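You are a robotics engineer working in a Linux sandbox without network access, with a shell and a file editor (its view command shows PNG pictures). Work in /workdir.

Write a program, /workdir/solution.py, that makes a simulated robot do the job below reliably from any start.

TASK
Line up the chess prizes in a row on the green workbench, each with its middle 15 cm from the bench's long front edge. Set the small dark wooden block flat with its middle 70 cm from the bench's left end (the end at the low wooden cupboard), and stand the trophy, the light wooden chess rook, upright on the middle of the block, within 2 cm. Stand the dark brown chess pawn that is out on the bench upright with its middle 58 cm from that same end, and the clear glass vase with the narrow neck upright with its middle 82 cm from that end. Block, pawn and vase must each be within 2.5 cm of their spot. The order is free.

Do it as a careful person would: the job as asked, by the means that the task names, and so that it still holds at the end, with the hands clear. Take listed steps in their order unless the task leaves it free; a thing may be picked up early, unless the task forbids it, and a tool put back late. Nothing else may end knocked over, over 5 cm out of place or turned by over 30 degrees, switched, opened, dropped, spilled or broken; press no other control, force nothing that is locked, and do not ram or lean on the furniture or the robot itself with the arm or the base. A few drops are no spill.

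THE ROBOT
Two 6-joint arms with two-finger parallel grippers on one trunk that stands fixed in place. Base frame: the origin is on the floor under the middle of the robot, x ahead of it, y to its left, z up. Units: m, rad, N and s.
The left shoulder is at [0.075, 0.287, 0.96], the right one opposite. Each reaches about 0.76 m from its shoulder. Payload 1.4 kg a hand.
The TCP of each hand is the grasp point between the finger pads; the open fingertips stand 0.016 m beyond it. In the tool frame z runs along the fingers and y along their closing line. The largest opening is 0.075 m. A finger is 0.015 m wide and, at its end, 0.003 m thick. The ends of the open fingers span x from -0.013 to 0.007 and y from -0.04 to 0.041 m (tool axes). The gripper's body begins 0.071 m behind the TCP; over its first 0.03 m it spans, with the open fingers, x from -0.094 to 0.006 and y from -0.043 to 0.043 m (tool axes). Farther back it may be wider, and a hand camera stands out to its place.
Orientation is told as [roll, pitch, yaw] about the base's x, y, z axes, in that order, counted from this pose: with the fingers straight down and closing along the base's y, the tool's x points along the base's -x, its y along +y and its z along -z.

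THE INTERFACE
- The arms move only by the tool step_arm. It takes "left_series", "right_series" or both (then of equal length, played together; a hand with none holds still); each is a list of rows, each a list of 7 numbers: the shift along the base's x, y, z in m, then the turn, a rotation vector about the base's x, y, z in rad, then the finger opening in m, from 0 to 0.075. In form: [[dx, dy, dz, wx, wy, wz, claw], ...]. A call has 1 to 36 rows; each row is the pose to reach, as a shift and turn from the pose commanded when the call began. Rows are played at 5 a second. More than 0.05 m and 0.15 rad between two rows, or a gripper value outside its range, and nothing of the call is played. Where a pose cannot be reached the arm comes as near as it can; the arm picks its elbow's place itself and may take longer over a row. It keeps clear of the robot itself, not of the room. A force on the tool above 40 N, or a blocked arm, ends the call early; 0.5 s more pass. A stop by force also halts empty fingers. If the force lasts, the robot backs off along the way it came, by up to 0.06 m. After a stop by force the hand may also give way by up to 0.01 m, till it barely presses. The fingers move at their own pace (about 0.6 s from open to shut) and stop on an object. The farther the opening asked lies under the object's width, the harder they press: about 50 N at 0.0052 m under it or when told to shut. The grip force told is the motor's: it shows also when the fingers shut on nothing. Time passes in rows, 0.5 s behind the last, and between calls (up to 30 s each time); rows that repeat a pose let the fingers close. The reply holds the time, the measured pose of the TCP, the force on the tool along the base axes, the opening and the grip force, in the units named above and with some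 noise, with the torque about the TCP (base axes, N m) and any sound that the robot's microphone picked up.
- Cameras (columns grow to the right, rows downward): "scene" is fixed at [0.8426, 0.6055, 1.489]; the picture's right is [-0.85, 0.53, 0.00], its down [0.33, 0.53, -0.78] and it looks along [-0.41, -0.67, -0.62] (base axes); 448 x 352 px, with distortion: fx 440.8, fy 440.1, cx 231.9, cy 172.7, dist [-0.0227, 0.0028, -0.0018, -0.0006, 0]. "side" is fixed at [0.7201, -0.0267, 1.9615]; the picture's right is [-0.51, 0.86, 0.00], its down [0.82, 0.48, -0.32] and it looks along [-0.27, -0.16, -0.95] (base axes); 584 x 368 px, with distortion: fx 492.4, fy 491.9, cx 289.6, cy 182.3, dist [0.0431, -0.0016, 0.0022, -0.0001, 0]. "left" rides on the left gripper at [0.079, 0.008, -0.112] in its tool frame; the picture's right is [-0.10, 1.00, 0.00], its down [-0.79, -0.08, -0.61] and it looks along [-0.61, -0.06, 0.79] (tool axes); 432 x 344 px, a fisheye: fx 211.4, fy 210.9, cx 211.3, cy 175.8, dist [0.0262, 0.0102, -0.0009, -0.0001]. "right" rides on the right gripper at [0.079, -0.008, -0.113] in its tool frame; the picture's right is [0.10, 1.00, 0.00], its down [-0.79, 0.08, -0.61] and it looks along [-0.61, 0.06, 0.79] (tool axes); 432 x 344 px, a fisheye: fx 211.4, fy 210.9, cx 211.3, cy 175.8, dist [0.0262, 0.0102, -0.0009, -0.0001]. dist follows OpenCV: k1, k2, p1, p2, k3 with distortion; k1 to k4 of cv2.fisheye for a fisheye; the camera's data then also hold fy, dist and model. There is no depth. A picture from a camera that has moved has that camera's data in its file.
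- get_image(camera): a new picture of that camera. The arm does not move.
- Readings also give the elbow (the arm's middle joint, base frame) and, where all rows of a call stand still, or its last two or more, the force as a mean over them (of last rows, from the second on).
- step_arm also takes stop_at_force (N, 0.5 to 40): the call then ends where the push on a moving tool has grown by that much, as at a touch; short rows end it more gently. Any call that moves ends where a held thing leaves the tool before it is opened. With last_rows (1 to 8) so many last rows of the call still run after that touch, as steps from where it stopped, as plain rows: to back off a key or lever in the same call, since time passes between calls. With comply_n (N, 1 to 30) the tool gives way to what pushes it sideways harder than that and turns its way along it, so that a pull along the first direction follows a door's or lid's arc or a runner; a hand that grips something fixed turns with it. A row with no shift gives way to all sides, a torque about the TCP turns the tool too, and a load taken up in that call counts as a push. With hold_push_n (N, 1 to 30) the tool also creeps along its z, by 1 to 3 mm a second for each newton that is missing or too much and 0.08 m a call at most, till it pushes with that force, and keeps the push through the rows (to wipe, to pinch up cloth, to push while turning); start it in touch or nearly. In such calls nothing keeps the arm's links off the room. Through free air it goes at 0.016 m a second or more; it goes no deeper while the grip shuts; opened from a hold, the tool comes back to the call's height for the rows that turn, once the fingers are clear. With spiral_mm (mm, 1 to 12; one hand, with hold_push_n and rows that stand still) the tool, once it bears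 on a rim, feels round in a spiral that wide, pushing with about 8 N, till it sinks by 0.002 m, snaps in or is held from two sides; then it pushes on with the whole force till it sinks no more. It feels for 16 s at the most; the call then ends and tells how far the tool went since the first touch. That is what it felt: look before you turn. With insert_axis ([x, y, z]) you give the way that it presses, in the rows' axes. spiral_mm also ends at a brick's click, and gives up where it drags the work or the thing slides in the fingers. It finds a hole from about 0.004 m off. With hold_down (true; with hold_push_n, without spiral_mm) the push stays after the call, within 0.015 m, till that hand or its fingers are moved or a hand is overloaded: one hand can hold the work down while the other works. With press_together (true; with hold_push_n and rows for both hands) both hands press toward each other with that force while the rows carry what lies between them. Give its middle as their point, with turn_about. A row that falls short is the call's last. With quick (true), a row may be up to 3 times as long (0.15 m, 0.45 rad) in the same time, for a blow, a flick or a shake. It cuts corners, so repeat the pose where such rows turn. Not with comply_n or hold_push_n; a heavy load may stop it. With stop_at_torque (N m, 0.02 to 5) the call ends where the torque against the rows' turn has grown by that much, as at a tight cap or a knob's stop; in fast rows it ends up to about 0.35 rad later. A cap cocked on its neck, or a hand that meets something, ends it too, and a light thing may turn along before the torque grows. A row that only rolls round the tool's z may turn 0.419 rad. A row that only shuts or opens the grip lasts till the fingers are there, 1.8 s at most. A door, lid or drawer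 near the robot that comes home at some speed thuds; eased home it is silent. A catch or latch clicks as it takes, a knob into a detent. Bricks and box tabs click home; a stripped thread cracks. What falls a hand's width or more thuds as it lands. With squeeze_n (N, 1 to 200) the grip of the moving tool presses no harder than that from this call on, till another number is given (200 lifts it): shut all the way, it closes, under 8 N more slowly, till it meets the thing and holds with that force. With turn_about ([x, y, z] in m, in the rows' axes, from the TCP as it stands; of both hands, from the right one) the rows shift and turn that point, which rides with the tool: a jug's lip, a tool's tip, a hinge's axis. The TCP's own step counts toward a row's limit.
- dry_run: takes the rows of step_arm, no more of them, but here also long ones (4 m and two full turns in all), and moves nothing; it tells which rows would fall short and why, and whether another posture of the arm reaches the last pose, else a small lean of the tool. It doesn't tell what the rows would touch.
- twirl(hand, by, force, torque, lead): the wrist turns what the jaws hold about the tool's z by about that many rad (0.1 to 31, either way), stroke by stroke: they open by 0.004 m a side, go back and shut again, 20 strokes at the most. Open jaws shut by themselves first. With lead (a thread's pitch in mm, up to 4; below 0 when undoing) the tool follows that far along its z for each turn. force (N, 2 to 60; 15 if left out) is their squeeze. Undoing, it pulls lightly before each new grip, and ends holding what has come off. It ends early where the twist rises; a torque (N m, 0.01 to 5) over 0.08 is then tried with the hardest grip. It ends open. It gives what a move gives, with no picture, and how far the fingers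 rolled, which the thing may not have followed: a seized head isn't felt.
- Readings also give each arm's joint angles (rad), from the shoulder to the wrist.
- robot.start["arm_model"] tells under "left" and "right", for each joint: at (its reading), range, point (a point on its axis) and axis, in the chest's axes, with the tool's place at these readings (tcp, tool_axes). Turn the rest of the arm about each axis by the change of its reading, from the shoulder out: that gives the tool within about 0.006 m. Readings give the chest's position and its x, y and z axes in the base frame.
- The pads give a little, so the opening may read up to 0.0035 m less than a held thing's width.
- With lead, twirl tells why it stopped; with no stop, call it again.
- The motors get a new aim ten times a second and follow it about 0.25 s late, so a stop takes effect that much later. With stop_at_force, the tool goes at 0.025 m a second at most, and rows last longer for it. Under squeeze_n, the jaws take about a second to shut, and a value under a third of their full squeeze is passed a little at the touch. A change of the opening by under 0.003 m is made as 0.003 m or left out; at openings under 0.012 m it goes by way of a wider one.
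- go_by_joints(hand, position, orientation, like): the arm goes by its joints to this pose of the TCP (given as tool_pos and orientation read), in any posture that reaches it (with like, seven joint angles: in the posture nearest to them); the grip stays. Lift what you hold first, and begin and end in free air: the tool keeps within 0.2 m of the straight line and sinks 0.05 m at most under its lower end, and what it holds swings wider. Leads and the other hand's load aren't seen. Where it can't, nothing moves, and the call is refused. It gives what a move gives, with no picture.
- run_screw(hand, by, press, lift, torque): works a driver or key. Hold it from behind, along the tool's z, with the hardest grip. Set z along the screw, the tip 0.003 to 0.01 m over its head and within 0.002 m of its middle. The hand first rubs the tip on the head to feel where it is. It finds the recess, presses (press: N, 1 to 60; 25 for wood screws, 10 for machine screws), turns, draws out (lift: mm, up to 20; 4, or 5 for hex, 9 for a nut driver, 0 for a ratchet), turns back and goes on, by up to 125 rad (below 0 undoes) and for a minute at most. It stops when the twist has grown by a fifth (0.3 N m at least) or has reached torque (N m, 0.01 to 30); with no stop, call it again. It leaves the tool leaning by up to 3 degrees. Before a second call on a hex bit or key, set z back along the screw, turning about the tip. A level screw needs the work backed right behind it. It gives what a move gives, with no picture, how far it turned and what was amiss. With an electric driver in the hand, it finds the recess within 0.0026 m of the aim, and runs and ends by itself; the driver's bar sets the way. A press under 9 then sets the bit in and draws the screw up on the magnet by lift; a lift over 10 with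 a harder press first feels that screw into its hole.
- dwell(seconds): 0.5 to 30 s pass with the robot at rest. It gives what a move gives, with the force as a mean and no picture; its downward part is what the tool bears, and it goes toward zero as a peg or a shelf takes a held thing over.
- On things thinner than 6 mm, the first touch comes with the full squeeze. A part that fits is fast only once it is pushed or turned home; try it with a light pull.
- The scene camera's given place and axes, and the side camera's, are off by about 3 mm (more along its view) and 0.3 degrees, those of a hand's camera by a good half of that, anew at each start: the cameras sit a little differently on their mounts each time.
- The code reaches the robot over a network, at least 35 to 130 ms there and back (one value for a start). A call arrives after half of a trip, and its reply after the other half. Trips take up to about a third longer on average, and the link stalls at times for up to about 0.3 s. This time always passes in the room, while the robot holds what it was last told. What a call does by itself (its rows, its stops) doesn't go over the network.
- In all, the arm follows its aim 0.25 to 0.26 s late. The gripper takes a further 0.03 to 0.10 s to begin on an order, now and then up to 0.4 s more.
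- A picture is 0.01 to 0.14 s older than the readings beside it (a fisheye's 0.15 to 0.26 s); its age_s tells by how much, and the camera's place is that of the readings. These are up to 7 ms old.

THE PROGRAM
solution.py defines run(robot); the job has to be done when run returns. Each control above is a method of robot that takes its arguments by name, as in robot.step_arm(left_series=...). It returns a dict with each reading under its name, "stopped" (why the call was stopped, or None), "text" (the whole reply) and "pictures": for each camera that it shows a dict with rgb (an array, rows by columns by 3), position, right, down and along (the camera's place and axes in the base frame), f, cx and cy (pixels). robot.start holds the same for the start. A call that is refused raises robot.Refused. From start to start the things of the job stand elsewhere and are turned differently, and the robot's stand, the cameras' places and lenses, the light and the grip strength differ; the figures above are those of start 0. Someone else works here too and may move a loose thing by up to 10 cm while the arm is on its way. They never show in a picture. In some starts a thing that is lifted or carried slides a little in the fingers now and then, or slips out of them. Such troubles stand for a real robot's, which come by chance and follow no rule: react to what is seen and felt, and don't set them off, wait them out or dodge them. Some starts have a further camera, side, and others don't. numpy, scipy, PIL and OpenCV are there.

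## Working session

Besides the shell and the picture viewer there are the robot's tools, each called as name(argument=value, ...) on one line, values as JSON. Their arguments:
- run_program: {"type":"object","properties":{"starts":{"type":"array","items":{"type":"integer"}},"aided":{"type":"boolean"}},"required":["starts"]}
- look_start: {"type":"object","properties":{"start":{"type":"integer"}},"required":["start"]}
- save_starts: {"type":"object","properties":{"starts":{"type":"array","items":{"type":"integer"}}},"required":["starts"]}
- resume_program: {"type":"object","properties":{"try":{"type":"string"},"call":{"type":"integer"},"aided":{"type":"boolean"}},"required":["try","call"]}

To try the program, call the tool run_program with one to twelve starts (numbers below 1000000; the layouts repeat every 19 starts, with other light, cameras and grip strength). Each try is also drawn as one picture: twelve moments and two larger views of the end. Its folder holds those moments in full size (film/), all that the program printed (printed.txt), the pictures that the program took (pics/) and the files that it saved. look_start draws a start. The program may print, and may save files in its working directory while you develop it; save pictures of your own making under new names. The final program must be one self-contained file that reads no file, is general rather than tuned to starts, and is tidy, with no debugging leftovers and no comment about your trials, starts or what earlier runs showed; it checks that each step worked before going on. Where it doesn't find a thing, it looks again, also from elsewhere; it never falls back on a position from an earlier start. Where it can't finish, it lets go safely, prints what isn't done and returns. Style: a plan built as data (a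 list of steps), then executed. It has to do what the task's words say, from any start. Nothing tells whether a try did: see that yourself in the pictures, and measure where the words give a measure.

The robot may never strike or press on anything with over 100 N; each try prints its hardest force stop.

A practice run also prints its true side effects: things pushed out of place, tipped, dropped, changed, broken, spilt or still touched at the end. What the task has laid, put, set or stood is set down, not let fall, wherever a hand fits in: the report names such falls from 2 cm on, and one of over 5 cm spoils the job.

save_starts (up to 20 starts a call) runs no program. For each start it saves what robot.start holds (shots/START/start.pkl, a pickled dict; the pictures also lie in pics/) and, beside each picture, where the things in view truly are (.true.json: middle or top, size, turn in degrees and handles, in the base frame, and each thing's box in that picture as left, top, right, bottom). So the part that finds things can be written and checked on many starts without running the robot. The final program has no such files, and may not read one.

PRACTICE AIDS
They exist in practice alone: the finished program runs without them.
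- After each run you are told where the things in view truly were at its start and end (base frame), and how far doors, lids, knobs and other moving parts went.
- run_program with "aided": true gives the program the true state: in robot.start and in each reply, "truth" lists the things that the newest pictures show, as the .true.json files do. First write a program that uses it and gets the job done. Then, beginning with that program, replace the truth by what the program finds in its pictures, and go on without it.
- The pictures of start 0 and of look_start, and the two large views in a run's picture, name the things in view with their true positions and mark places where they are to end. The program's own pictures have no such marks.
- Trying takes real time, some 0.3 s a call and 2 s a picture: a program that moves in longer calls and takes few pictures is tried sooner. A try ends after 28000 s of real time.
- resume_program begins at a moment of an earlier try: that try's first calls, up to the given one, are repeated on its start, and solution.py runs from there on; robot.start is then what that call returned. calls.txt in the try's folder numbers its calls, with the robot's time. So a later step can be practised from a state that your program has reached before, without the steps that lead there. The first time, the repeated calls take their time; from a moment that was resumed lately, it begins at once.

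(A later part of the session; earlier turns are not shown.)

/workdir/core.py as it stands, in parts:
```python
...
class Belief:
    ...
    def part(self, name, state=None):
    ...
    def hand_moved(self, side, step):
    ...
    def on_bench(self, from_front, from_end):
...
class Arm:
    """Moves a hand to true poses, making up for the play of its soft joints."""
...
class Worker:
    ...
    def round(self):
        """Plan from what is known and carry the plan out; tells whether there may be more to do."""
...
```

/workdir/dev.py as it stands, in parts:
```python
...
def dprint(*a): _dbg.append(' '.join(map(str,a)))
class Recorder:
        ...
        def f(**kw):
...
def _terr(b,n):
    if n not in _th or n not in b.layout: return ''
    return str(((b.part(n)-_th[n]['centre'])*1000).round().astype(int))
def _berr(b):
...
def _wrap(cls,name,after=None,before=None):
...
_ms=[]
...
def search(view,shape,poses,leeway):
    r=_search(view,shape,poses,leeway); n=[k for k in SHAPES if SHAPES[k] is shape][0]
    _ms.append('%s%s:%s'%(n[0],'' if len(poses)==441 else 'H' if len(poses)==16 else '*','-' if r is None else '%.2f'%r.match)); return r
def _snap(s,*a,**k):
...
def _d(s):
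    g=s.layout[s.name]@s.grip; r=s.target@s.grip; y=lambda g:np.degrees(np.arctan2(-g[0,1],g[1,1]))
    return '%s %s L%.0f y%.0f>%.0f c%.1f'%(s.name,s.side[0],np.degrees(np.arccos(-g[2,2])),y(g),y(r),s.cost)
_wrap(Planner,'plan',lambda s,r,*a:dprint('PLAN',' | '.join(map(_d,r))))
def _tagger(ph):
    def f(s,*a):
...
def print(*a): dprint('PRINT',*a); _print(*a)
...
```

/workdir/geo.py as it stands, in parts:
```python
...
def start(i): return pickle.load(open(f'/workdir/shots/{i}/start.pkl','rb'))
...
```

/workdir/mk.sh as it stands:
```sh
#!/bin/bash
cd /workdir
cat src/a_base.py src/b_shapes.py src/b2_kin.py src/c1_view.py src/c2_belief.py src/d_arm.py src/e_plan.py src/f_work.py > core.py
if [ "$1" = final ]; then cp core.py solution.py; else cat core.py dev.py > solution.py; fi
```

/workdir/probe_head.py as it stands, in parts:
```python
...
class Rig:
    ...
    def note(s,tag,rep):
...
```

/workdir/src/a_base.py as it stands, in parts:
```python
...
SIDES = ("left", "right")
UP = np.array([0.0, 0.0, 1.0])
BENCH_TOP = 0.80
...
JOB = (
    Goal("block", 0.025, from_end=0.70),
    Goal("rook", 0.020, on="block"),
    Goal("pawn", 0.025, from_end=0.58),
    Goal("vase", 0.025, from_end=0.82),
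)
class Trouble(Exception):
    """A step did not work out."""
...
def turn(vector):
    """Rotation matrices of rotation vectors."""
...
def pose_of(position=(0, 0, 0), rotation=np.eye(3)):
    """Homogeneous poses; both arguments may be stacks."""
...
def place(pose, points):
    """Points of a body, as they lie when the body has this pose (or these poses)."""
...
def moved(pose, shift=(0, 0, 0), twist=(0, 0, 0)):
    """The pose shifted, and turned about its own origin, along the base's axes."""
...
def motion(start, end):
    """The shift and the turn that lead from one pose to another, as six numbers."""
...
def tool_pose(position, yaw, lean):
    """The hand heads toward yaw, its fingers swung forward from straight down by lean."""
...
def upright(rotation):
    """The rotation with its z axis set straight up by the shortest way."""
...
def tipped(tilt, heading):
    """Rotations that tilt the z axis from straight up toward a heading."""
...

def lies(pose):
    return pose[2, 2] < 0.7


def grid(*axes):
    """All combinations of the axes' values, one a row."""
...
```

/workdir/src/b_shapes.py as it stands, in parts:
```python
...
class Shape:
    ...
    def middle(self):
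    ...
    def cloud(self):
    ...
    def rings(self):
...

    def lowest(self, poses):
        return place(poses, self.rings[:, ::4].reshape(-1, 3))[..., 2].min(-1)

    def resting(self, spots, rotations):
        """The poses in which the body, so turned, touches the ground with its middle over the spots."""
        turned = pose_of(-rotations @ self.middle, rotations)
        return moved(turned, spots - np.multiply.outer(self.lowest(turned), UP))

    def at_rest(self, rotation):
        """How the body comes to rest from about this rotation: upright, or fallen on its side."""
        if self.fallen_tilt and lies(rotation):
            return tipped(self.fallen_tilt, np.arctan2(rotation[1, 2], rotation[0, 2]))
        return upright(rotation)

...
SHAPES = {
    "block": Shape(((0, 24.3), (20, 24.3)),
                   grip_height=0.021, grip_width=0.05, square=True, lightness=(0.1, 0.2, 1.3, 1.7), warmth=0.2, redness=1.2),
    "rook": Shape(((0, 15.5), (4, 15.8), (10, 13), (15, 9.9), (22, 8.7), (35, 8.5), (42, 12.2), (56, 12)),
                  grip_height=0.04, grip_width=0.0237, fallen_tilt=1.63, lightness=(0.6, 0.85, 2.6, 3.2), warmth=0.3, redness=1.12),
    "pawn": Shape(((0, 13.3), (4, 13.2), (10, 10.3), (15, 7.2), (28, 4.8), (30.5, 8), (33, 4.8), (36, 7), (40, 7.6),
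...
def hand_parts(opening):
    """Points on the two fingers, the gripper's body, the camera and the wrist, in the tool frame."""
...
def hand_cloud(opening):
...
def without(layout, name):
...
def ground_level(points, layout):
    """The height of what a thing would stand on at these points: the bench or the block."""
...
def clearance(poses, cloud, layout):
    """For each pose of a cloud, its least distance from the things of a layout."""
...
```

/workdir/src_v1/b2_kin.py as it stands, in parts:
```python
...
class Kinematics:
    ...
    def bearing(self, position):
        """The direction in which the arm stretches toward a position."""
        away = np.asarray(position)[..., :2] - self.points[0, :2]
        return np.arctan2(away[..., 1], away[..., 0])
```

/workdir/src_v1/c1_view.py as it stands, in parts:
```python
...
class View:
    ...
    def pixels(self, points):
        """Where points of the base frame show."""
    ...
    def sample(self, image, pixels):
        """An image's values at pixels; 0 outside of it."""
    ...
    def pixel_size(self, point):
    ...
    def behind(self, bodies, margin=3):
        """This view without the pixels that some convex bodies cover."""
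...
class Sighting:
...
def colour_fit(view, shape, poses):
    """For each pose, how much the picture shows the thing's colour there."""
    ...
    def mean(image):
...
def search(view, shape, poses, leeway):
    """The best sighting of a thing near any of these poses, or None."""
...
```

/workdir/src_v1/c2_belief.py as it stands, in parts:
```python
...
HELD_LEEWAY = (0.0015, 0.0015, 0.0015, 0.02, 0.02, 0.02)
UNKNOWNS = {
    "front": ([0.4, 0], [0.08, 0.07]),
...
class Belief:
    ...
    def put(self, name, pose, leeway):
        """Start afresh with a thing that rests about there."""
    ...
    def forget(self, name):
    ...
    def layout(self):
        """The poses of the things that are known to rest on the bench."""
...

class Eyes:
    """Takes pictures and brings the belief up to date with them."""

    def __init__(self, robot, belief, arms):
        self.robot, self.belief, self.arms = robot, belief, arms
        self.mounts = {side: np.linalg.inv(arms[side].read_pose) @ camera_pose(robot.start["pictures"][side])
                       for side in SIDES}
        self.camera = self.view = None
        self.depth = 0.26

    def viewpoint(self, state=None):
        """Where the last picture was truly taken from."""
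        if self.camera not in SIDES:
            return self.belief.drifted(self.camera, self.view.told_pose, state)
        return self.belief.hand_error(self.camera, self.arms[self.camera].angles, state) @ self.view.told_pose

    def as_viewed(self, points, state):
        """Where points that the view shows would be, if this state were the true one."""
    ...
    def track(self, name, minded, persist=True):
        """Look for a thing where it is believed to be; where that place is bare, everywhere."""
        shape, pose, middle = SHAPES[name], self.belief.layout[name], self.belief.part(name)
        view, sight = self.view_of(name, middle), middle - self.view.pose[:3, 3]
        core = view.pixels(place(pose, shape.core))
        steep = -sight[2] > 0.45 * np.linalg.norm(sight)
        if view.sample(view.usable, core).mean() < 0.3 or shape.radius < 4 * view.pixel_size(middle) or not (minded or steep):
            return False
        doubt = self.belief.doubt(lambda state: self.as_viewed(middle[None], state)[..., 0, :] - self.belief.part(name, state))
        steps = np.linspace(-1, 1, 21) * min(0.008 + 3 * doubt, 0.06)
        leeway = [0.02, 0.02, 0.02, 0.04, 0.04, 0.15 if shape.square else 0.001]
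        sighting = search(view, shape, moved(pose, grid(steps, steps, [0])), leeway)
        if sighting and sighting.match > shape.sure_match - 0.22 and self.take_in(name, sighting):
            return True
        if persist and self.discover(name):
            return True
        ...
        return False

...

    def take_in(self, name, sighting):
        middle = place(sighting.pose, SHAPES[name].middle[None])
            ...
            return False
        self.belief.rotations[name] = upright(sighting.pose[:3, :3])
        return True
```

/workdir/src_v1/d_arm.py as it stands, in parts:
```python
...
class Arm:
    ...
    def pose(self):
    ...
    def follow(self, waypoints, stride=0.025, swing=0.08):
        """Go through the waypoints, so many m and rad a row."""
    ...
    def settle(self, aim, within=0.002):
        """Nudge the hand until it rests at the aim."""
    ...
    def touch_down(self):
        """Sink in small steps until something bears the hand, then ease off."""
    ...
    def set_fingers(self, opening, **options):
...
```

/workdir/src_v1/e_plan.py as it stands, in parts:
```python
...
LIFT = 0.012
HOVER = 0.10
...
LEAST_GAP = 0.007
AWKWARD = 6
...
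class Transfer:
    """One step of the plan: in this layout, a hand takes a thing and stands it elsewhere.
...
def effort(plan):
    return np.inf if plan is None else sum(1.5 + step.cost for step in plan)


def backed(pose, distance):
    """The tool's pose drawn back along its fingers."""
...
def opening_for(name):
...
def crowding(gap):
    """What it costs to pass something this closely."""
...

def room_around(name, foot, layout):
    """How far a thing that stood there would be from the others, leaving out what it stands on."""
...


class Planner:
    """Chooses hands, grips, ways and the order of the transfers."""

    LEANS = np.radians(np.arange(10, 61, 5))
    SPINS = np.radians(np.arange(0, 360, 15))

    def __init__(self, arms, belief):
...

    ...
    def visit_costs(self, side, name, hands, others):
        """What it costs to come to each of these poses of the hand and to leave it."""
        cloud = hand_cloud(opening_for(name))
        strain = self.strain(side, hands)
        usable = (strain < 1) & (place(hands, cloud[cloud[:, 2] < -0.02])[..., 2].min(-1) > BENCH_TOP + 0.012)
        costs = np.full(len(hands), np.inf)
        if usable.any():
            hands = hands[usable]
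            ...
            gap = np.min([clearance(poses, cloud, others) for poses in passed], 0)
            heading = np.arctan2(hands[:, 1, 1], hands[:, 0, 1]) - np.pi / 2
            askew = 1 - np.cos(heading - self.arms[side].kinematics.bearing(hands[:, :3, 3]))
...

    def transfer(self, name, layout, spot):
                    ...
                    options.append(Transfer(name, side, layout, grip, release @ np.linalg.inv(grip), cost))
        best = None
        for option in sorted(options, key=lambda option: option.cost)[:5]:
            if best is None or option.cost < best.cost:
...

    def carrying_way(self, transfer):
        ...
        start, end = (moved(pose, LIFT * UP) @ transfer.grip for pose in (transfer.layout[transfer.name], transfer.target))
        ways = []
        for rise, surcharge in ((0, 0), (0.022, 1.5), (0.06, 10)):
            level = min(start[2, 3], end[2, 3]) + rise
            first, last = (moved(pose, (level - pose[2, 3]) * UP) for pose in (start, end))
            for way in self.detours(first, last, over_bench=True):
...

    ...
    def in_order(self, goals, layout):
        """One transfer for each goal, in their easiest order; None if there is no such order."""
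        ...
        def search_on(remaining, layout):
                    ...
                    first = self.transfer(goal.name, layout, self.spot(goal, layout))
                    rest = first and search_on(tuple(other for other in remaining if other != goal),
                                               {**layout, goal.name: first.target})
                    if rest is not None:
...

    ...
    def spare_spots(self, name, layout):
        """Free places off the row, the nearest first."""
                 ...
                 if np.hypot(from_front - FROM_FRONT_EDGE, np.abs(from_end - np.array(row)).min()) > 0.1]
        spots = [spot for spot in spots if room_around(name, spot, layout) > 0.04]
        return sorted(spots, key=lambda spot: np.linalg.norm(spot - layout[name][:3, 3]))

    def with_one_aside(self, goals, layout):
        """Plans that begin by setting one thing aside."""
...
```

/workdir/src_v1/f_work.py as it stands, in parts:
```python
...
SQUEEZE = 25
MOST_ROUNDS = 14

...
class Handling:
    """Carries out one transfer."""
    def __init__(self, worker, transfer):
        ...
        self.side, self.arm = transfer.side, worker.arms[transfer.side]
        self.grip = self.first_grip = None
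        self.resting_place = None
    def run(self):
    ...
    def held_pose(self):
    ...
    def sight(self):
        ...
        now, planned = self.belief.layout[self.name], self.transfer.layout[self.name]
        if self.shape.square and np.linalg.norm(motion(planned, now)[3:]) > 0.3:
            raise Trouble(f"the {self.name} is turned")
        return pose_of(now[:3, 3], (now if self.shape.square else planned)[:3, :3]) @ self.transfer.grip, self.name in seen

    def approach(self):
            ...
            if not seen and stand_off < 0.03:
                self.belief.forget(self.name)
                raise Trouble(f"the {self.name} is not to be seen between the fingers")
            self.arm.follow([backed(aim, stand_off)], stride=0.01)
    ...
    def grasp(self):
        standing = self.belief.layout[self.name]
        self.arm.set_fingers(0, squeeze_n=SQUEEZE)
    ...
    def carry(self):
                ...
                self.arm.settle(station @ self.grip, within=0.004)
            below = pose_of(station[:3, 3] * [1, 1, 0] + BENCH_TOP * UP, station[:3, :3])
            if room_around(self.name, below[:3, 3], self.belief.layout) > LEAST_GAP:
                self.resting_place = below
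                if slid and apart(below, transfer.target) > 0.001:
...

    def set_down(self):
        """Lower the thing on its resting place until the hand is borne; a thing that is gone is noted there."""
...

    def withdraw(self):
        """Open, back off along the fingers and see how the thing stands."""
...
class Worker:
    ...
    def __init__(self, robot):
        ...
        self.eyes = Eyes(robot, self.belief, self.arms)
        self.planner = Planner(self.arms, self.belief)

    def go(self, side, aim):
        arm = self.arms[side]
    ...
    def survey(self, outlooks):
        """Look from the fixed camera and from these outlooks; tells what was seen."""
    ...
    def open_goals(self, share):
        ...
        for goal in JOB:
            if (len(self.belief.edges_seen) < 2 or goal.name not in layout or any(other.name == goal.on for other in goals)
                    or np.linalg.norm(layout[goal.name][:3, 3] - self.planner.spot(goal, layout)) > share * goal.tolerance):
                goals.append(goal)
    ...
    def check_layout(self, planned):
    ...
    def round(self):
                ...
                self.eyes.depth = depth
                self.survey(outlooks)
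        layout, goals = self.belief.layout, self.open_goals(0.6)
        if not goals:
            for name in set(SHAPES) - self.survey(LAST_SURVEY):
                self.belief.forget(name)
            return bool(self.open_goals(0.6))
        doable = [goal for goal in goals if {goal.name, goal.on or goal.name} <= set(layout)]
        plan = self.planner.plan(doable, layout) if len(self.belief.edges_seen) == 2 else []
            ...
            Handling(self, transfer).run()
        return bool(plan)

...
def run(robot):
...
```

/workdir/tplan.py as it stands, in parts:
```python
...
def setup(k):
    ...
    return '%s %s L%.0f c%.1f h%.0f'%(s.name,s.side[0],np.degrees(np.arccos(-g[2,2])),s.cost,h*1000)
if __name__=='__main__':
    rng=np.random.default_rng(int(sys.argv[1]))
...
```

```bash
cd /workdir; export OMP_NUM_THREADS=1; (cat src_v1/a_base.py src_v1/b_shapes.py src_v1/b2_kin.py src_v1/c1_view.py src_v1/c2_belief.py src_v1/d_arm.py src_v1/e_plan.py src_v1/f_work.py > core_v1.py; sed 's/core.py/core_v1.py/' tplan.py > tplan_v1.py; python tplan_v1.py 0 $(seq 0 18) > v/plans_v1.txt 2>&1 &) ; cat > ed.py <<'E'
def sub(f,a,b):
    s=open('src/'+f).read(); assert s.count(a)==1,(f,a,s.count(a)); open('src/'+f,'w').write(s.replace(a,b))
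def between(f,a,z,b):
    s=open('src/'+f).read(); i=s.index(a); j=s.index(z,i) if z else len(s); open('src/'+f,'w').write(s[:i]+b+s[j:])
E
python - <<'E'
from ed import *
between('b_shapes.py','    def lowest(self','    def at_rest','''    def lowest(self, poses):
        return place(poses, self.rings[:, ::4].reshape(-1, 3))[..., 2].min(-1)

    def grounded(self, poses, level):
        """The poses raised or sunk until the body touches the ground at a level."""
        return moved(poses, np.multiply.outer(level - self.lowest(poses), UP))

    def resting(self, spots, rotations):
        """The poses in which the body, so turned, touches the ground with its middle over the spots."""
        return self.grounded(pose_of(spots - rotations @ self.middle, rotations), spots[..., 2])

''')
sub('b_shapes.py','return tipped(self.fallen_tilt, np.arctan2(rotation[1, 2], rotation[0, 2]))','return tipped(self.fallen_tilt, heading_of(rotation[:, 2]))')
sub('a_base.py','''def lies(pose):''','''def heading_of(vectors):
    return np.arctan2(vectors[..., 1], vectors[..., 0])


def lies(pose):''')
between('b2_kin.py','        away = np.asarray','',"""        return heading_of(position - self.points[0])


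""")

# --- eyes
sub('c2_belief.py','''        self.depth = 0.26
''','''        self.depth = 0.26
        self.may_lie = set()

    def lose(self, name):
        """Forget where a thing is, and reckon from now on that it may have fallen over."""
        self.belief.forget(name)
        if SHAPES[name].fallen_tilt:
            self.may_lie.add(name)
''')
between('c2_belief.py','        leeway = [0.02, 0.02, 0.02, 0.04, 0.04, 0.15','    def take_in','''        sighting = search(view, shape, moved(pose, grid(steps, steps, [0])), resting_leeway(shape, pose, 0.15))
        match = sighting.match if sighting else 0
        if persist and name in self.may_lie and match < 0.85 and self.discover(name, beating=match + 0.05):
            return True
        if match > shape.sure_match - 0.22 and self.take_in(name, sighting):
            return True
        if persist and self.discover(name):
            return True
        if persist and view.sample(view.veil, core).mean() < 0.08:
            self.belief.forget(name)
        return False

    def sweep(self, name):
        """Sightings of a thing from the whole front strip of the bench, for each way in which it may rest."""
        shape, others = SHAPES[name], without(self.belief.layout, name)
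        view = self.view.behind(place(pose, SHAPES[other].cloud) for other, pose in without(others, "block").items())
        bench, eye = self.belief.bench(), view.pose[:3, 3]
        spots = place(bench, grid(np.arange(0, self.depth, 0.005), np.arange(-0.65, 0.65, 0.005) - bench[1, 3], [0]))
        spots[:, 2] = ground_level(spots, others)
        spots = spots[(shape.radius > 4 * view.pixel_size(spots)) & (view.sample(self.view.usable, view.pixels(spots)) > 0)
                      & (np.linalg.norm(spots - eye, axis=1) < np.maximum(3 * (eye[2] - spots[:, 2]), 0.3))]
        if shape.square:
            spots = spots[colour_fit(view, shape, pose_of(spots)) > 0.3]
        ways = [(spots, tipped(0, np.radians(np.arange(0, 90, 15) if shape.square else [0])), 0)]
        if name in self.may_lie:
            covered = spots[view.sample(view.cover, view.pixels(spots + 0.8 * shape.radius * UP)) > 0.5]
            ways += [(covered, tipped(shape.fallen_tilt, quarter), LYING_HANDICAP)
                     for quarter in np.radians(np.arange(0, 360, 22.5)).reshape(4, 4)]
        for places, rotations, handicap in ways:
            poses = shape.resting(places[:, None], rotations).reshape(-1, 4, 4)
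            sighting = search(view, shape, poses, resting_leeway(shape, rotations[0], 0.3))
            if sighting:
                yield replace(sighting, match=sighting.match - handicap)

    def discover(self, name, beating=0.0):
        """Start afresh with a thing, if the view shows it anywhere for sure."""
        shape, eye = SHAPES[name], self.view.pose[:3, 3]
        sighting = max(self.sweep(name), key=lambda sighting: sighting.match, default=None)
        if not sighting or sighting.match < max(shape.sure_match, beating):
            return False
        rotation = shape.at_rest(sighting.pose[:3, :3])
        rise = place(shape.resting(np.zeros(3), rotation), shape.middle[None])[0]
        sight = place(sighting.pose, shape.middle[None])[0] - eye
        for level in (BENCH_TOP + SHAPES["block"].height, BENCH_TOP):
            spot = eye - rise + sight * (level + rise[2] - eye[2]) / sight[2]
            if ground_level(spot[None], without(self.belief.layout, name))[0] >= level:
                break
        self.belief.put(name, shape.resting(spot, rotation), 0.1)
        if not self.take_in(name, sighting):
            self.belief.forget(name)
        return name in self.belief.layout

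''')
sub('c2_belief.py','self.belief.rotations[name] = upright(sighting.pose[:3, :3])','self.belief.rotations[name] = SHAPES[name].at_rest(sighting.pose[:3, :3])')
sub('c2_belief.py','''class Eyes:''','''def resting_leeway(shape, pose, spin):
    """How far a resting thing may be from a guess; its spin shows only if it is square or lies."""
    return 0.02, 0.02, 0.02, 0.04, 0.04, spin if shape.square or lies(pose) else 0.001


class Eyes:''')
sub('c2_belief.py','''UNKNOWNS = {''','''LYING_HANDICAP = 0.12
UNKNOWNS = {''')

# --- planner
between('e_plan.py','def room_around','class Planner','''def room_around(name, pose, layout):
    """How far a thing that rested there would be from the others, leaving out what it rests on."""
    shape = SHAPES[name]
    beside = {other: there for other, there in without(layout, name).items()
              if there[2, 3] + SHAPES[other].height > shape.lowest(pose) + 0.005}
    return clearance(pose[None], shape.cloud, beside)[0]


def after(transfer):
    return {**transfer.layout, transfer.name: transfer.target}


''')
sub('e_plan.py','''    SPINS = np.radians(np.arange(0, 360, 15))
''','''    LOW_LEANS = np.radians(np.arange(-40, 51, 5))
    SPINS = np.radians(np.arange(0, 360, 15))
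    UPRIGHT = tipped(0, SPINS)
    NEARLY_UPRIGHT = tipped(*grid([0, 0.12, 0.24], SPINS).T)
''')
between('e_plan.py','            heading = np.arctan2(hands','        best = None\n        for option','''            askew = 1 - np.sin(heading_of(hands[:, :3, 1]) - self.arms[side].kinematics.bearing(hands[:, :3, 3]))
            poor_view = np.interp(-np.arcsin(hands[:, 2, 0]), [0.3, 0.7, 1.05], [0, 0.6, 2])
            costs[usable] = (crowding(gap) + 1.5 * askew + poor_view + strain[usable]
                             + self.strain(side, moved(hands, LIFT * UP)) + self.strain(side, backed(hands, HOVER)))
        return costs

    def grips(self, shape, pose):
        """The grips for a thing; those of one row differ only in the side from which the hand comes."""
        if not lies(pose):
            leans, spins = grid(self.LEANS, self.SPINS[::6] if shape.square else self.SPINS).T
            return tool_pose(shape.grip_height * UP, spins, leans).reshape(len(self.LEANS), -1, 4, 4)
        leans, headings = grid(self.LOW_LEANS, heading_of(pose[:3, 2]) + np.array([0, np.pi])).T
        hands = tool_pose(place(pose, shape.grip_height * UP[None]), headings, leans)
        too_low = BENCH_TOP + 0.002 - place(hands, hand_parts(0)[0])[..., 2].min(-1)
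        return (np.linalg.inv(pose) @ hands @ pose_of(np.outer(too_low / hands[:, 2, 2], UP)))[:, None]

    def transfer(self, name, layout, spot, rotations=UPRIGHT):
        """The easiest way to bring a thing on a spot, in any of these rotations; or None."""
        shape, others = SHAPES[name], without(layout, name)
        crowded = float(crowding(room_around(name, pose_of(spot), layout)))
        if np.isinf(crowded) or clearance(moved(layout[name][None], 2 * LIFT * UP), shape.cloud, others)[0] < 0.002:
            return None
        rows, targets = self.grips(shape, layout[name]), shape.resting(spot, rotations)
        wobble = np.array([8 * np.linalg.norm(shape.at_rest(rotation)[:, 2] - rotation[:, 2]) for rotation in rotations])
        options = []
        for side in SIDES:
            taking = self.visit_costs(side, name, layout[name] @ rows, others)
            grips, taking = rows[np.arange(len(rows)), taking.argmin(1)], taking.min(1)
            if np.isfinite(taking).any():
                costs = crowded + taking[:, None] + wobble + self.visit_costs(side, name, targets @ grips[:, None], others)
                options += [Transfer(name, side, layout, grip, targets[row.argmin()], row.min())
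                            for grip, row in zip(grips, costs) if np.isfinite(row).any()]
''')
between('e_plan.py','        cloud = hand_cloud(opening_for(name))','        if usable.any','''        cloud = hand_cloud(opening_for(name))
        costs = np.full(hands.shape[:-2], np.inf)
        strain = self.strain(side, hands.reshape(-1, 4, 4)).reshape(costs.shape)
        usable = (strain < 1) & (place(hands, cloud[cloud[:, 2] < -0.02])[..., 2].min(-1) > BENCH_TOP + 0.012)
''')
sub('e_plan.py','''        ways = []
        for rise, surcharge in ((0, 0), (0.022, 1.5), (0.06, 10)):
            level = min(start[2, 3], end[2, 3]) + rise
            first, last = (moved(pose, (level - pose[2, 3]) * UP) for pose in (start, end))''','''        level = (max if lies(transfer.layout[transfer.name]) else min)(start[2, 3], end[2, 3])
        ways = []
        for rise, surcharge in ((0, 0), (0.022, 1.5), (0.06, 10)):
            first, last = (moved(pose, (level + rise - pose[2, 3]) * UP) for pose in (start, end))''')
sub('e_plan.py','''                    rest = first and search_on(tuple(other for other in remaining if other != goal),
                                               {**layout, goal.name: first.target})''','''                    rest = first and search_on(tuple(other for other in remaining if other != goal), after(first))''')
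sub('e_plan.py','if room_around(name, spot, layout) > 0.04','if room_around(name, pose_of(spot), layout) > 0.04')
between('e_plan.py','    def with_one_aside','','''    def asides(self, layout):
        """Transfers that set one of the standing things aside."""
        transfers = (self.transfer(name, layout, spot) for name, pose in layout.items() if not lies(pose)
                     for spot in self.spare_spots(name, layout)[:3])
        return filter(None, transfers)

    def with_one_aside(self, goals, layout):
        """Plans for the goals that begin by setting one thing aside."""
        for first in self.asides(layout):
            rest = self.in_order([goal for goal in JOB if goal in goals or goal.name == first.name], after(first))
            if rest:
                yield [first, *rest]

    def uprightings(self, name, layout):
        """Plans that stand a fallen thing up on a spare spot, at once or after laying it crosswise there."""
        crosswise = tipped(SHAPES[name].fallen_tilt, np.radians([-120, -90, 90, 120]))
        for spot in self.spare_spots(name, layout)[:5]:
            layings = filter(None, (self.transfer(name, layout, spot, rotation[None]) for rotation in crosswise))
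            for first in ([], *([laying] for laying in layings)):
                last = self.transfer(name, after(*first) if first else layout, spot, self.NEARLY_UPRIGHT)
                if last:
                    yield [*first, last]

    def stand_up(self, name, layout):
        """The easiest list of transfers that stands a fallen thing up, making room if need be; else an empty one."""
        plan = min(self.uprightings(name, layout), key=effort, default=[])
        with_room = ([first, *rest] for first in self.asides(layout) for rest in self.uprightings(name, after(first)))
        return plan or next(with_room, [])

    def plan(self, goals, layout):
        """The easiest list of transfers that reaches the goals; else one that reaches some of them."""
        plan = self.in_order(goals, layout)
        if plan is None or any(step.cost > AWKWARD for step in plan):
            plan = min([plan, *self.with_one_aside(goals, layout)], key=effort)
        singles = (self.in_order([goal], layout) for goal in goals if all(other.name != goal.on for other in goals))
        return plan or next(filter(None, singles), [])

    def next_steps(self, goals, layout):
        """What to do next: stand up what has fallen, or go for the goals whose things stand ready."""
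        self.strains.clear()
        standing = {name for name, pose in layout.items() if not lies(pose)}
        rescues = (self.stand_up(goal.name, layout) for goal in goals if goal.name in layout.keys() - standing)
        ready = [goal for goal in goals if {goal.name, goal.on or goal.name} <= standing]
        return next(filter(None, rescues), None) or self.plan(ready, layout)


''')

# --- doing
sub('f_work.py','''        if self.shape.square and np.linalg.norm(motion(planned, now)[3:]) > 0.3:
            raise Trouble(f"the {self.name} is turned")
        return pose_of(now[:3, 3], (now if self.shape.square else planned)[:3, :3]) @ self.transfer.grip, self.name in seen''','''        if not (self.shape.square or lies(now) or lies(planned)):
            now = pose_of(now[:3, 3], planned[:3, :3])
        if np.linalg.norm(motion(planned, now)[3:]) > 0.3:
            raise Trouble(f"the {self.name} is turned")
        return now @ self.transfer.grip, self.name in seen''')
sub('f_work.py','''                self.belief.forget(self.name)
                raise Trouble(f"the {self.name} is not to be seen''','''                self.eyes.lose(self.name)
                raise Trouble(f"the {self.name} is not to be seen''')
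between('f_work.py','        standing = self.belief.layout[self.name]','        self.grip = self.first_grip','''        resting = self.belief.layout[self.name]
        if lies(resting):
            self.arm.touch_down()
        self.arm.set_fingers(0, squeeze_n=SQUEEZE)
        if abs(self.arm.width - self.shape.grip_width) > 0.006:
            self.note_loose(resting)
            raise Trouble(f"the fingers did not close on the {self.name} as they should")
        hand, held_at = self.arm.pose, place(resting, self.shape.grip_height * UP[None])[0]
        centred = moved(resting, hand[:3, 1] * (hand[:3, 1] @ (hand[:3, 3] - held_at)))
        self.grip = np.linalg.inv(centred) @ hand
        self.resting_place = self.shape.grounded(centred, self.shape.lowest(resting))
        self.belief.forget(self.name)
''')
between('f_work.py','            below = pose_of(station','                self.resting_place = below','''            below = self.shape.grounded(station, BENCH_TOP)
            if room_around(self.name, below, self.belief.layout) > LEAST_GAP:
''')
between('f_work.py','    def set_down','    def withdraw','''    def note(self, pose, level, leeway):
        """Believe that the thing comes to rest from this pose on a level."""
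        self.belief.put(self.name, self.shape.grounded(pose_of(pose[:3, 3], self.shape.at_rest(pose[:3, :3])), level), leeway)

    def note_loose(self, pose, level=None):
        """The thing has got away from the fingers: it is likely to be about there, but may have fallen over."""
        self.eyes.lose(self.name)
        self.note(pose, self.shape.lowest(pose) if level is None else level, 0.015)

    def set_down(self):
        """Lower the thing on its resting place until the hand is borne."""
        arm, rest = self.arm, self.resting_place
        if arm.width < 0.005:
            self.note_loose(self.held_pose, BENCH_TOP)
            return
        try:
            over = moved(rest, max(self.held_pose[2, 3] - rest[2, 3], 0.004) * UP) @ self.grip
            arm.settle(over)
            arm.follow([moved(rest, 0.003 * UP) @ self.grip], stride=0.005)
        finally:
            arm.touch_down()
            self.note(self.held_pose, self.shape.lowest(rest), 0.005)

''')
sub('f_work.py','''goal.name not in layout or any(other.name == goal.on for other in goals)
''','''goal.name not in layout or lies(layout[goal.name])
                    or any(other.name == goal.on for other in goals)
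''')
sub('f_work.py','''                self.survey(outlooks)
''','''                self.survey(outlooks)
                for name in SHAPES.keys() - self.belief.layout.keys():
                    self.eyes.lose(name)
''')
between('f_work.py','        doable = [goal','        return bool(plan)','''        hopeful = [goal for goal in goals if self.attempts[goal.name] < MOST_ATTEMPTS]
        plan = self.planner.next_steps(hopeful, layout) if len(self.belief.edges_seen) == 2 else []
        for transfer in plan:
            self.survey(())
            self.check_layout(transfer.layout)
            self.attempts[transfer.name] += 1
            Handling(self, transfer).run()
''')
sub('f_work.py','''        self.planner = Planner(self.arms, self.belief)
''','''        self.planner = Planner(self.arms, self.belief)
        self.attempts = dict.fromkeys(SHAPES, 0)
''')
sub('f_work.py','MOST_ROUNDS = 14','MOST_ATTEMPTS = 10\nMOST_ROUNDS = 30')
E
./mk.sh; python tplan.py 0 $(seq 0 18) > v/plans_v2.txt 2>&1; sleep 5; paste -d'\n' v/plans_v1.txt v/plans_v2.txt | head -50
```

```text
0 5s  block r L40 c2.6 h12 | rook r L35 c2.4 h32 | pawn l L20 c0.4 h12 | vase r L30 c1.2 h12
0 4s  pawn l L20 c0.4 h12 | block r L40 c2.6 h12 | rook r L35 c2.4 h32 | vase r L30 c1.2 h12
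1 5s  block r L40 c3.1 h12 | rook l L30 c2.2 h32 | pawn l L15 c0.3 h12 | vase r L30 c1.5 h12
1 5s  block r L40 c3.1 h12 | rook l L30 c2.2 h32 | pawn l L15 c0.3 h12 | vase r L30 c1.5 h12
2 5s  block r L25 c2.5 h12 | rook l L20 c1.7 h32 | pawn l L10 c0.3 h12 | vase r L25 c0.9 h12
2 5s  block r L25 c2.5 h12 | rook l L20 c1.7 h32 | pawn l L10 c0.3 h12 | vase r L25 c0.9 h12
3 5s  block r L35 c2.1 h12 | rook l L35 c2.4 h32 | pawn l L20 c0.4 h12 | vase r L35 c1.4 h12
3 5s  block r L35 c2.1 h12 | rook l L35 c2.4 h32 | pawn l L20 c0.4 h12 | vase r L35 c1.4 h12
4 3s  block r L40 c5.3 h12 | rook l L40 c2.6 h32 | pawn l L25 c1.0 h12 | vase r L40 c2.1 h12
4 3s  block r L40 c5.3 h12 | rook l L40 c2.6 h32 | pawn l L25 c1.0 h12 | vase r L40 c2.1 h12
5 52s  rook l L30 c1.3 h12 | pawn l L25 c1.2 h12 | vase r L40 c1.5 h12 | block r L40 c5.3 h12 | rook l L40 c2.6 h32
5 51s  rook l L30 c1.3 h12 | pawn l L25 c1.2 h12 | vase r L40 c1.5 h12 | block r L40 c5.3 h12 | rook l L40 c2.6 h32
6 3s  pawn l L15 c0.3 h12 | block r L40 c2.7 h12 | rook l L30 c2.2 h32 | vase r L30 c1.4 h12
6 4s  block r L40 c2.7 h12 | rook l L30 c2.2 h32 | pawn l L15 c0.3 h12 | vase r L30 c1.4 h12
7 2s  block r L50 c5.3 h12 | rook r L50 c4.1 h32 | pawn l L40 c1.9 h12 | vase r L50 c3.4 h12
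7 1s  block r L50 c5.3 h12 | rook r L50 c4.1 h32 | pawn l L40 c1.9 h12 | vase r L50 c3.4 h12
8 3s  block r L30 c2.0 h12 | rook r L35 c2.2 h32 | pawn l L20 c0.8 h12 | vase r L30 c1.3 h12
8 3s  block r L30 c2.0 h12 | rook r L35 c2.2 h32 | pawn l L20 c0.8 h12 | vase r L30 c1.3 h12
9 6s  block r L25 c2.3 h12 | rook r L25 c1.8 h32 | pawn l L15 c0.5 h12 | vase r L20 c1.0 h12
9 5s  block r L25 c2.3 h12 | rook r L25 c1.8 h32 | pawn l L15 c0.5 h12 | vase r L20 c1.0 h12
10 5s  block r L30 c3.1 h12 | rook r L35 c2.2 h32 | pawn l L20 c0.8 h12 | vase r L35 c1.4 h12
10 5s  block r L30 c3.1 h12 | rook r L35 c2.2 h32 | pawn l L20 c0.8 h12 | vase r L35 c1.4 h12
11 4s  block r L25 c1.4 h12 | rook r L30 c2.0 h32 | pawn l L25 c1.0 h12 | vase r L25 c0.9 h12
11 3s  block r L25 c1.4 h12 | rook r L30 c2.0 h32 | pawn l L25 c1.0 h12 | vase r L25 c0.9 h12
12 56s  rook r L20 c0.7 h12 | block r L25 c1.4 h12 | rook r L30 c2.0 h32 | pawn l L25 c1.1 h12 | vase r L25 c0.6 h12
12 55s  rook r L20 c0.7 h12 | block r L25 c1.4 h12 | rook r L30 c2.0 h32 | pawn l L25 c1.1 h12 | vase r L25 c0.6 h12
13 4s  block r L35 c2.8 h12 | rook l L35 c2.1 h32 | pawn l L20 c0.8 h12 | vase r L40 c1.4 h12
13 4s  block r L35 c2.8 h12 | rook l L35 c2.1 h32 | pawn l L20 c0.8 h12 | vase r L40 c1.4 h12
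14 4s  block r L30 c3.0 h12 | rook r L35 c2.3 h32 | pawn l L20 c0.4 h12 | vase r L25 c1.4 h12
14 5s  block r L30 c3.0 h12 | rook r L35 c2.3 h32 | pawn l L20 c0.4 h12 | vase r L25 c1.4 h12
15 4s  block r L15 c2.3 h12 | rook r L20 c1.6 h32 | pawn l L15 c0.3 h12 | vase r L20 c1.0 h12
15 4s  block r L15 c2.3 h12 | rook r L20 c1.6 h32 | pawn l L15 c0.3 h12 | vase r L20 c1.0 h12
16 2s  block r L30 c2.0 h12 | rook r L35 c2.3 h32 | pawn l L20 c0.8 h12 | vase r L35 c1.4 h12
16 2s  block r L30 c2.0 h12 | rook r L35 c2.3 h32 | pawn l L20 c0.8 h12 | vase r L35 c1.4 h12
17 4s  block r L30 c4.7 h12 | rook r L35 c2.0 h32 | pawn l L20 c0.7 h12 | vase r L25 c1.3 h12
17 4s  block r L30 c4.7 h12 | rook r L35 c2.0 h32 | pawn l L20 c0.7 h12 | vase r L25 c1.3 h12
18 4s  block r L30 c1.5 h12 | rook l L35 c2.3 h32 | pawn l L20 c0.8 h12 | vase r L30 c1.3 h12
18 4s  pawn l L20 c0.8 h12 | block r L30 c1.5 h12 | rook l L35 c2.3 h32 | vase r L30 c1.3 h12
```

```bash
cd /workdir; export OMP_NUM_THREADS=1; python - <<'E'
from ed import *
sub('e_plan.py','else sum(1.5 + step.cost for step in plan)','else round(sum(1.5 + step.cost for step in plan), 2)')
E
./mk.sh; cat > tfall.py <<'E'
from tplan import *
def dd(s):
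    g=s.layout[s.name]@s.grip; r=s.target@s.grip; f=lambda g:'L%.0f y%.0f'%(-np.degrees(np.arcsin(g[2,0])),np.degrees(heading_of(g[:3,1]))%360-90)
    return '%s %s %s > %s t%.0f c%.1f'%(s.name,s.side[0],f(g),f(r),np.degrees(np.arccos(s.target[2,2])),s.cost)
if __name__=='__main__':
  rng=np.random.default_rng(int(sys.argv[1]))
  for k in map(int,sys.argv[2:]):
    W=setup(k)
    if not W: continue
    b=W.belief; P=W.planner; name='rook' if rng.random()<.7 else 'pawn'; sh=SHAPES[name]
    for g in JOB:
        if g.name!=name and g.name!='rook' and (g.name=='block' or rng.random()<.5):
            p=pose_of(P.spot(g,b.layout),turn([0,0,rng.uniform(0,6)]))
            if room_around(g.name,p,b.layout)>.01: b.put(g.name,p,.002)
    while True:
        c=b.on_bench(.15,.7 if name=='rook' else .55)+np.r_[rng.uniform(-.11,.05),rng.uniform(-.1,.1),0]; h=rng.uniform(-np.pi,np.pi)
        p=sh.resting(c,tipped(sh.fallen_tilt,h))
        if room_around(name,p,b.layout)>.001: break
    b.put(name,p,.002); t=time.time(); P.strains.clear(); pl=P.stand_up(name,b.layout)
    print(k,name,c[:2].round(2),'h%.0f'%np.degrees(h),'room %.0f'%(1000*room_around(name,p,b.layout)),'%.0fs'%(time.time()-t),' | '.join(map(dd,pl)) or 'NONE',flush=True)
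E
timeout 560 python tfall.py 1 $(seq 0 18) > v/f1.txt 2>&1 & timeout 560 python tfall.py 2 $(seq 0 18) > v/f2.txt 2>&1; wait; cat v/f1.txt v/f2.txt
```

```text
0 rook [0.4  0.05] h14 room 64 22s rook r L30 y14 > L30 y90 t93 c1.5 | rook l L45 y270 > L-48 y210 t0 c4.1
1 rook [0.43 0.  ] h90 room 42 18s rook l L45 y-90 > L-48 y225 t0 c7.1
2 rook [0.37 0.14] h6 room 67 21s rook l L15 y6 > L15 y-90 t93 c1.1 | rook r L45 y90 > L-48 y150 t0 c4.0
3 rook [ 0.54 -0.09] h10 room 50 15s rook r L35 y10 > L35 y90 t93 c2.6 | rook l L40 y270 > L-47 y210 t7 c4.9
4 rook [0.47 0.11] h66 room 55 16s rook l L-25 y66 > L55 y-30 t14 c6.9
5 pawn [0.48 0.12] h128 room 48 12s pawn l L45 y-52 > L-47 y240 t7 c4.4
6 pawn [0.4  0.23] h79 room 148 19s pawn l L-35 y79 > L57 y15 t7 c5.1
7 pawn [0.62 0.24] h-126 room 196 12s pawn l L-35 y234 > L57 y0 t7 c7.8
8 rook [0.54 0.07] h139 room 23 21s rook l L40 y-41 > L-47 y105 t7 c9.9
9 rook [0.36 0.07] h-121 room 74 25s rook r L45 y59 > L-48 y150 t0 c3.4
10 rook [ 0.4  -0.05] h-28 room 66 23s rook r L30 y-28 > L30 y90 t93 c2.5 | rook l L45 y270 > L-48 y75 t0 c4.0
11 rook [0.46 0.02] h48 room 21 26s rook r L30 y48 > L30 y90 t93 c2.7 | rook l L45 y270 > L-48 y210 t0 c4.5
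12 pawn [0.43 0.2 ] h-92 room 212 27s pawn l L0 y88 > L0 y-60 t99 c2.4 | pawn l L45 y-60 > L-47 y90 t7 c4.5
13 rook [ 0.42 -0.02] h-28 room 41 23s rook r L30 y-28 > L30 y90 t93 c3.8 | rook l L45 y270 > L-48 y210 t0 c4.1
14 rook [ 0.45 -0.08] h-107 room 38 17s rook r L45 y73 > L-48 y150 t0 c4.1
15 rook [ 0.43 -0.13] h-4 room 43 21s rook r L15 y-4 > L15 y90 t93 c2.8 | rook l L45 y270 > L-48 y195 t0 c5.0
16 rook [0.44 0.05] h9 room 32 21s rook r L35 y9 > L35 y90 t93 c5.4 | rook l L45 y270 > L-48 y75 t0 c4.0
17 rook [0.41 0.05] h-112 room 62 24s rook r L45 y68 > L-48 y150 t0 c3.7
18 rook [0.5  0.04] h8 room 2 2s NONE
0 rook [ 0.51 -0.06] h-160 room 6 4s NONE
1 rook [0.55 0.09] h-39 room 15 2s block r L25 y46 > L25 y45 t0 c6.2 | rook l L25 y-39 > L25 y240 t93 c4.4 | rook r L45 y60 > L-48 y165 t0 c6.3
2 rook [0.42 0.09] h-141 room 12 4s block l L20 y-61 > L20 y-45 t0 c2.1 | rook r L40 y39 > L-47 y165 t7 c5.8
3 rook [0.53 0.03] h-34 room 2 2s NONE
4 rook [0.54 0.12] h-1 room 22 2s block l L40 y-66 > L40 y-45 t0 c2.9 | rook l L25 y-1 > L25 y240 t93 c4.0 | rook l L40 y60 > L-47 y90 t7 c6.8
5 rook [0.45 0.09] h-16 room 48 12s rook l L15 y-16 > L15 y-90 t93 c2.2 | rook l L-35 y-90 > L58 y15 t0 c4.6
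6 pawn [0.49 0.25] h-33 room 159 12s pawn l L15 y-33 > L15 y90 t99 c2.0 | pawn l L-35 y90 > L57 y-30 t7 c5.1
7 rook [ 0.63 -0.08] h-18 room 24 5s rook r L45 y-18 > L45 y90 t93 c9.4 | rook l L-35 y90 > L58 y-30 t0 c5.2
8 rook [0.48 0.09] h-98 room 40 26s rook r L45 y82 > L-48 y165 t0 c6.9
9 rook [ 0.47 -0.1 ] h-73 room 45 31s rook r L-35 y-73 > L58 y15 t0 c5.7
10 rook [ 0.4  -0.07] h-104 room 72 22s rook r L45 y76 > L-48 y270 t0 c3.7
11 rook [0.49 0.  ] h-157 room 18 2s block l L40 y-76 > L40 y-45 t0 c3.8 | rook r L45 y23 > L-48 y150 t0 c4.4
12 rook [0.53 0.01] h-161 room 13 2s block r L30 y67 > L30 y45 t0 c2.0 | rook l L45 y19 > L-48 y240 t0 c7.0
13 pawn [0.49 0.13] h-19 room 73 12s pawn l L15 y-19 > L15 y90 t99 c2.7 | pawn l L-35 y90 > L57 y-30 t7 c5.0
14 pawn [0.52 0.13] h171 room 87 15s pawn l L45 y-9 > L-47 y90 t7 c4.3
15 rook [ 0.46 -0.11] h18 room 14 2s block r L15 y63 > L15 y45 t0 c2.6 | rook r L15 y18 > L15 y90 t93 c1.0 | rook l L35 y270 > L-45 y195 t14 c7.1
16 rook [ 0.43 -0.05] h-12 room 39 21s rook l L30 y-12 > L30 y-90 t93 c2.8 | rook r L45 y90 > L-48 y-75 t0 c5.0
17 pawn [0.55 0.1 ] h51 room 49 18s pawn l L-20 y231 > L-20 y270 t99 c7.3 | pawn l L-35 y90 > L57 y15 t7 c4.9
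18 rook [ 0.43 -0.07] h-39 room 59 23s rook l L30 y-39 > L30 y-90 t93 c1.5 | rook r L45 y90 > L-48 y150 t0 c4.0
```

```bash
cd /workdir; cat > fault_topple.py <<'E'


# ---- fault injection: rook and pawn are let go once in mid-carry, tilted
_dropped=set(); _legs={}
_send=Arm.send
def _fsend(s,steps,**o):
    tag=_rec[0].tag.split(); rng=np.random.default_rng(int(s.robot.start['left_tool_pos'][0]*1e4)+len(_dropped))
    if tag[0]=='carry' and tag[1] in('rook','pawn') and len(steps)>=5 and tag[1] not in _dropped and np.linalg.norm(steps[-1][:2])>0.015:
        n=tag[1]; _legs[n]=_legs.get(n,0)+1; z=s.pose[2,3]-0.8-SHAPES[n].grip_height
        if (z>0.026 if n=='rook' else _legs[n]>=1):
            _dropped.add(n); dprint('FAULT drop',n,'at',round(z*1000)); before=s.read_pose; w=s.width
            if n=='rook': rows=[[*map(float,st),(w+0.006 if k in (1,2) else 0.0)] for k,st in enumerate(steps)]
            else:
                a=rng.uniform(-1.3,1.3); ax=turn(a*UP)@before[:3,1]*np.sign(before[1,1]); ax=np.array([ax[0],ax[1],0])*0.8
                sh=[*np.linspace(0,1,9)[1:],1,1,1,1,1,1,*np.linspace(1,0,9)[1:],0]
                rows=[[0,0,0.012*c+0.02*(11<k<17),*map(float,ax*c),(w+0.02 if k in (9,10,11,12,13) else 0.0)] for k,c in enumerate(sh)]
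            s.reply=s.robot.step_arm(**{f"{s.side}_series":rows}); s.belief.hand_moved(s.side,motion(before,s.read_pose))
            if s.reply['stopped']: s.lead[:]=0; raise Trouble(s.reply['stopped'])
            return
    return _send(s,steps,**o)
Arm.send=_fsend
E
python - <<'E'
s=open('dev.py').read()
s=s.replace("""    return '%s %s L%.0f y%.0f>%.0f c%.1f'%(s.name,s.side[0],np.degrees(np.arccos(-g[2,2])),y(g),y(r),s.cost)
_wrap(Planner,'plan',""","""    l=lambda g:-np.degrees(np.arcsin(g[2,0]))
    return '%s %s L%.0f%s y%.0f>%.0f c%.1f'%(s.name,s.side[0],l(g),'>%.0f'%l(r) if lies(s.layout[s.name]) else '',y(g),y(r),s.cost)
_wrap(Planner,'next_steps',""")
s=s.replace("""    return str(((b.part(n)-_th[n]['centre'])*1000).round().astype(int))""","""    return str(((b.part(n)-_th[n]['centre'])*1000).round().astype(int))+('L%.0f'%np.degrees(heading_of(b.layout[n][:3,2])) if lies(b.layout[n]) else '')+('(t%d)'%_th[n]['tilt'] if _th[n].get('tilt',0)>5 else '')""")
s=s.replace("""    _ms.append('%s%s:%s'""","""    if r is not None or len(poses) in(441,16): _ms.append('%s%s:%s'""")
open('dev.py','w').write(s)
E
./mk.sh; cat core.py dev.py fault_topple.py > solution.py; python -m py_compile solution.py
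```

```text
(no output)
```

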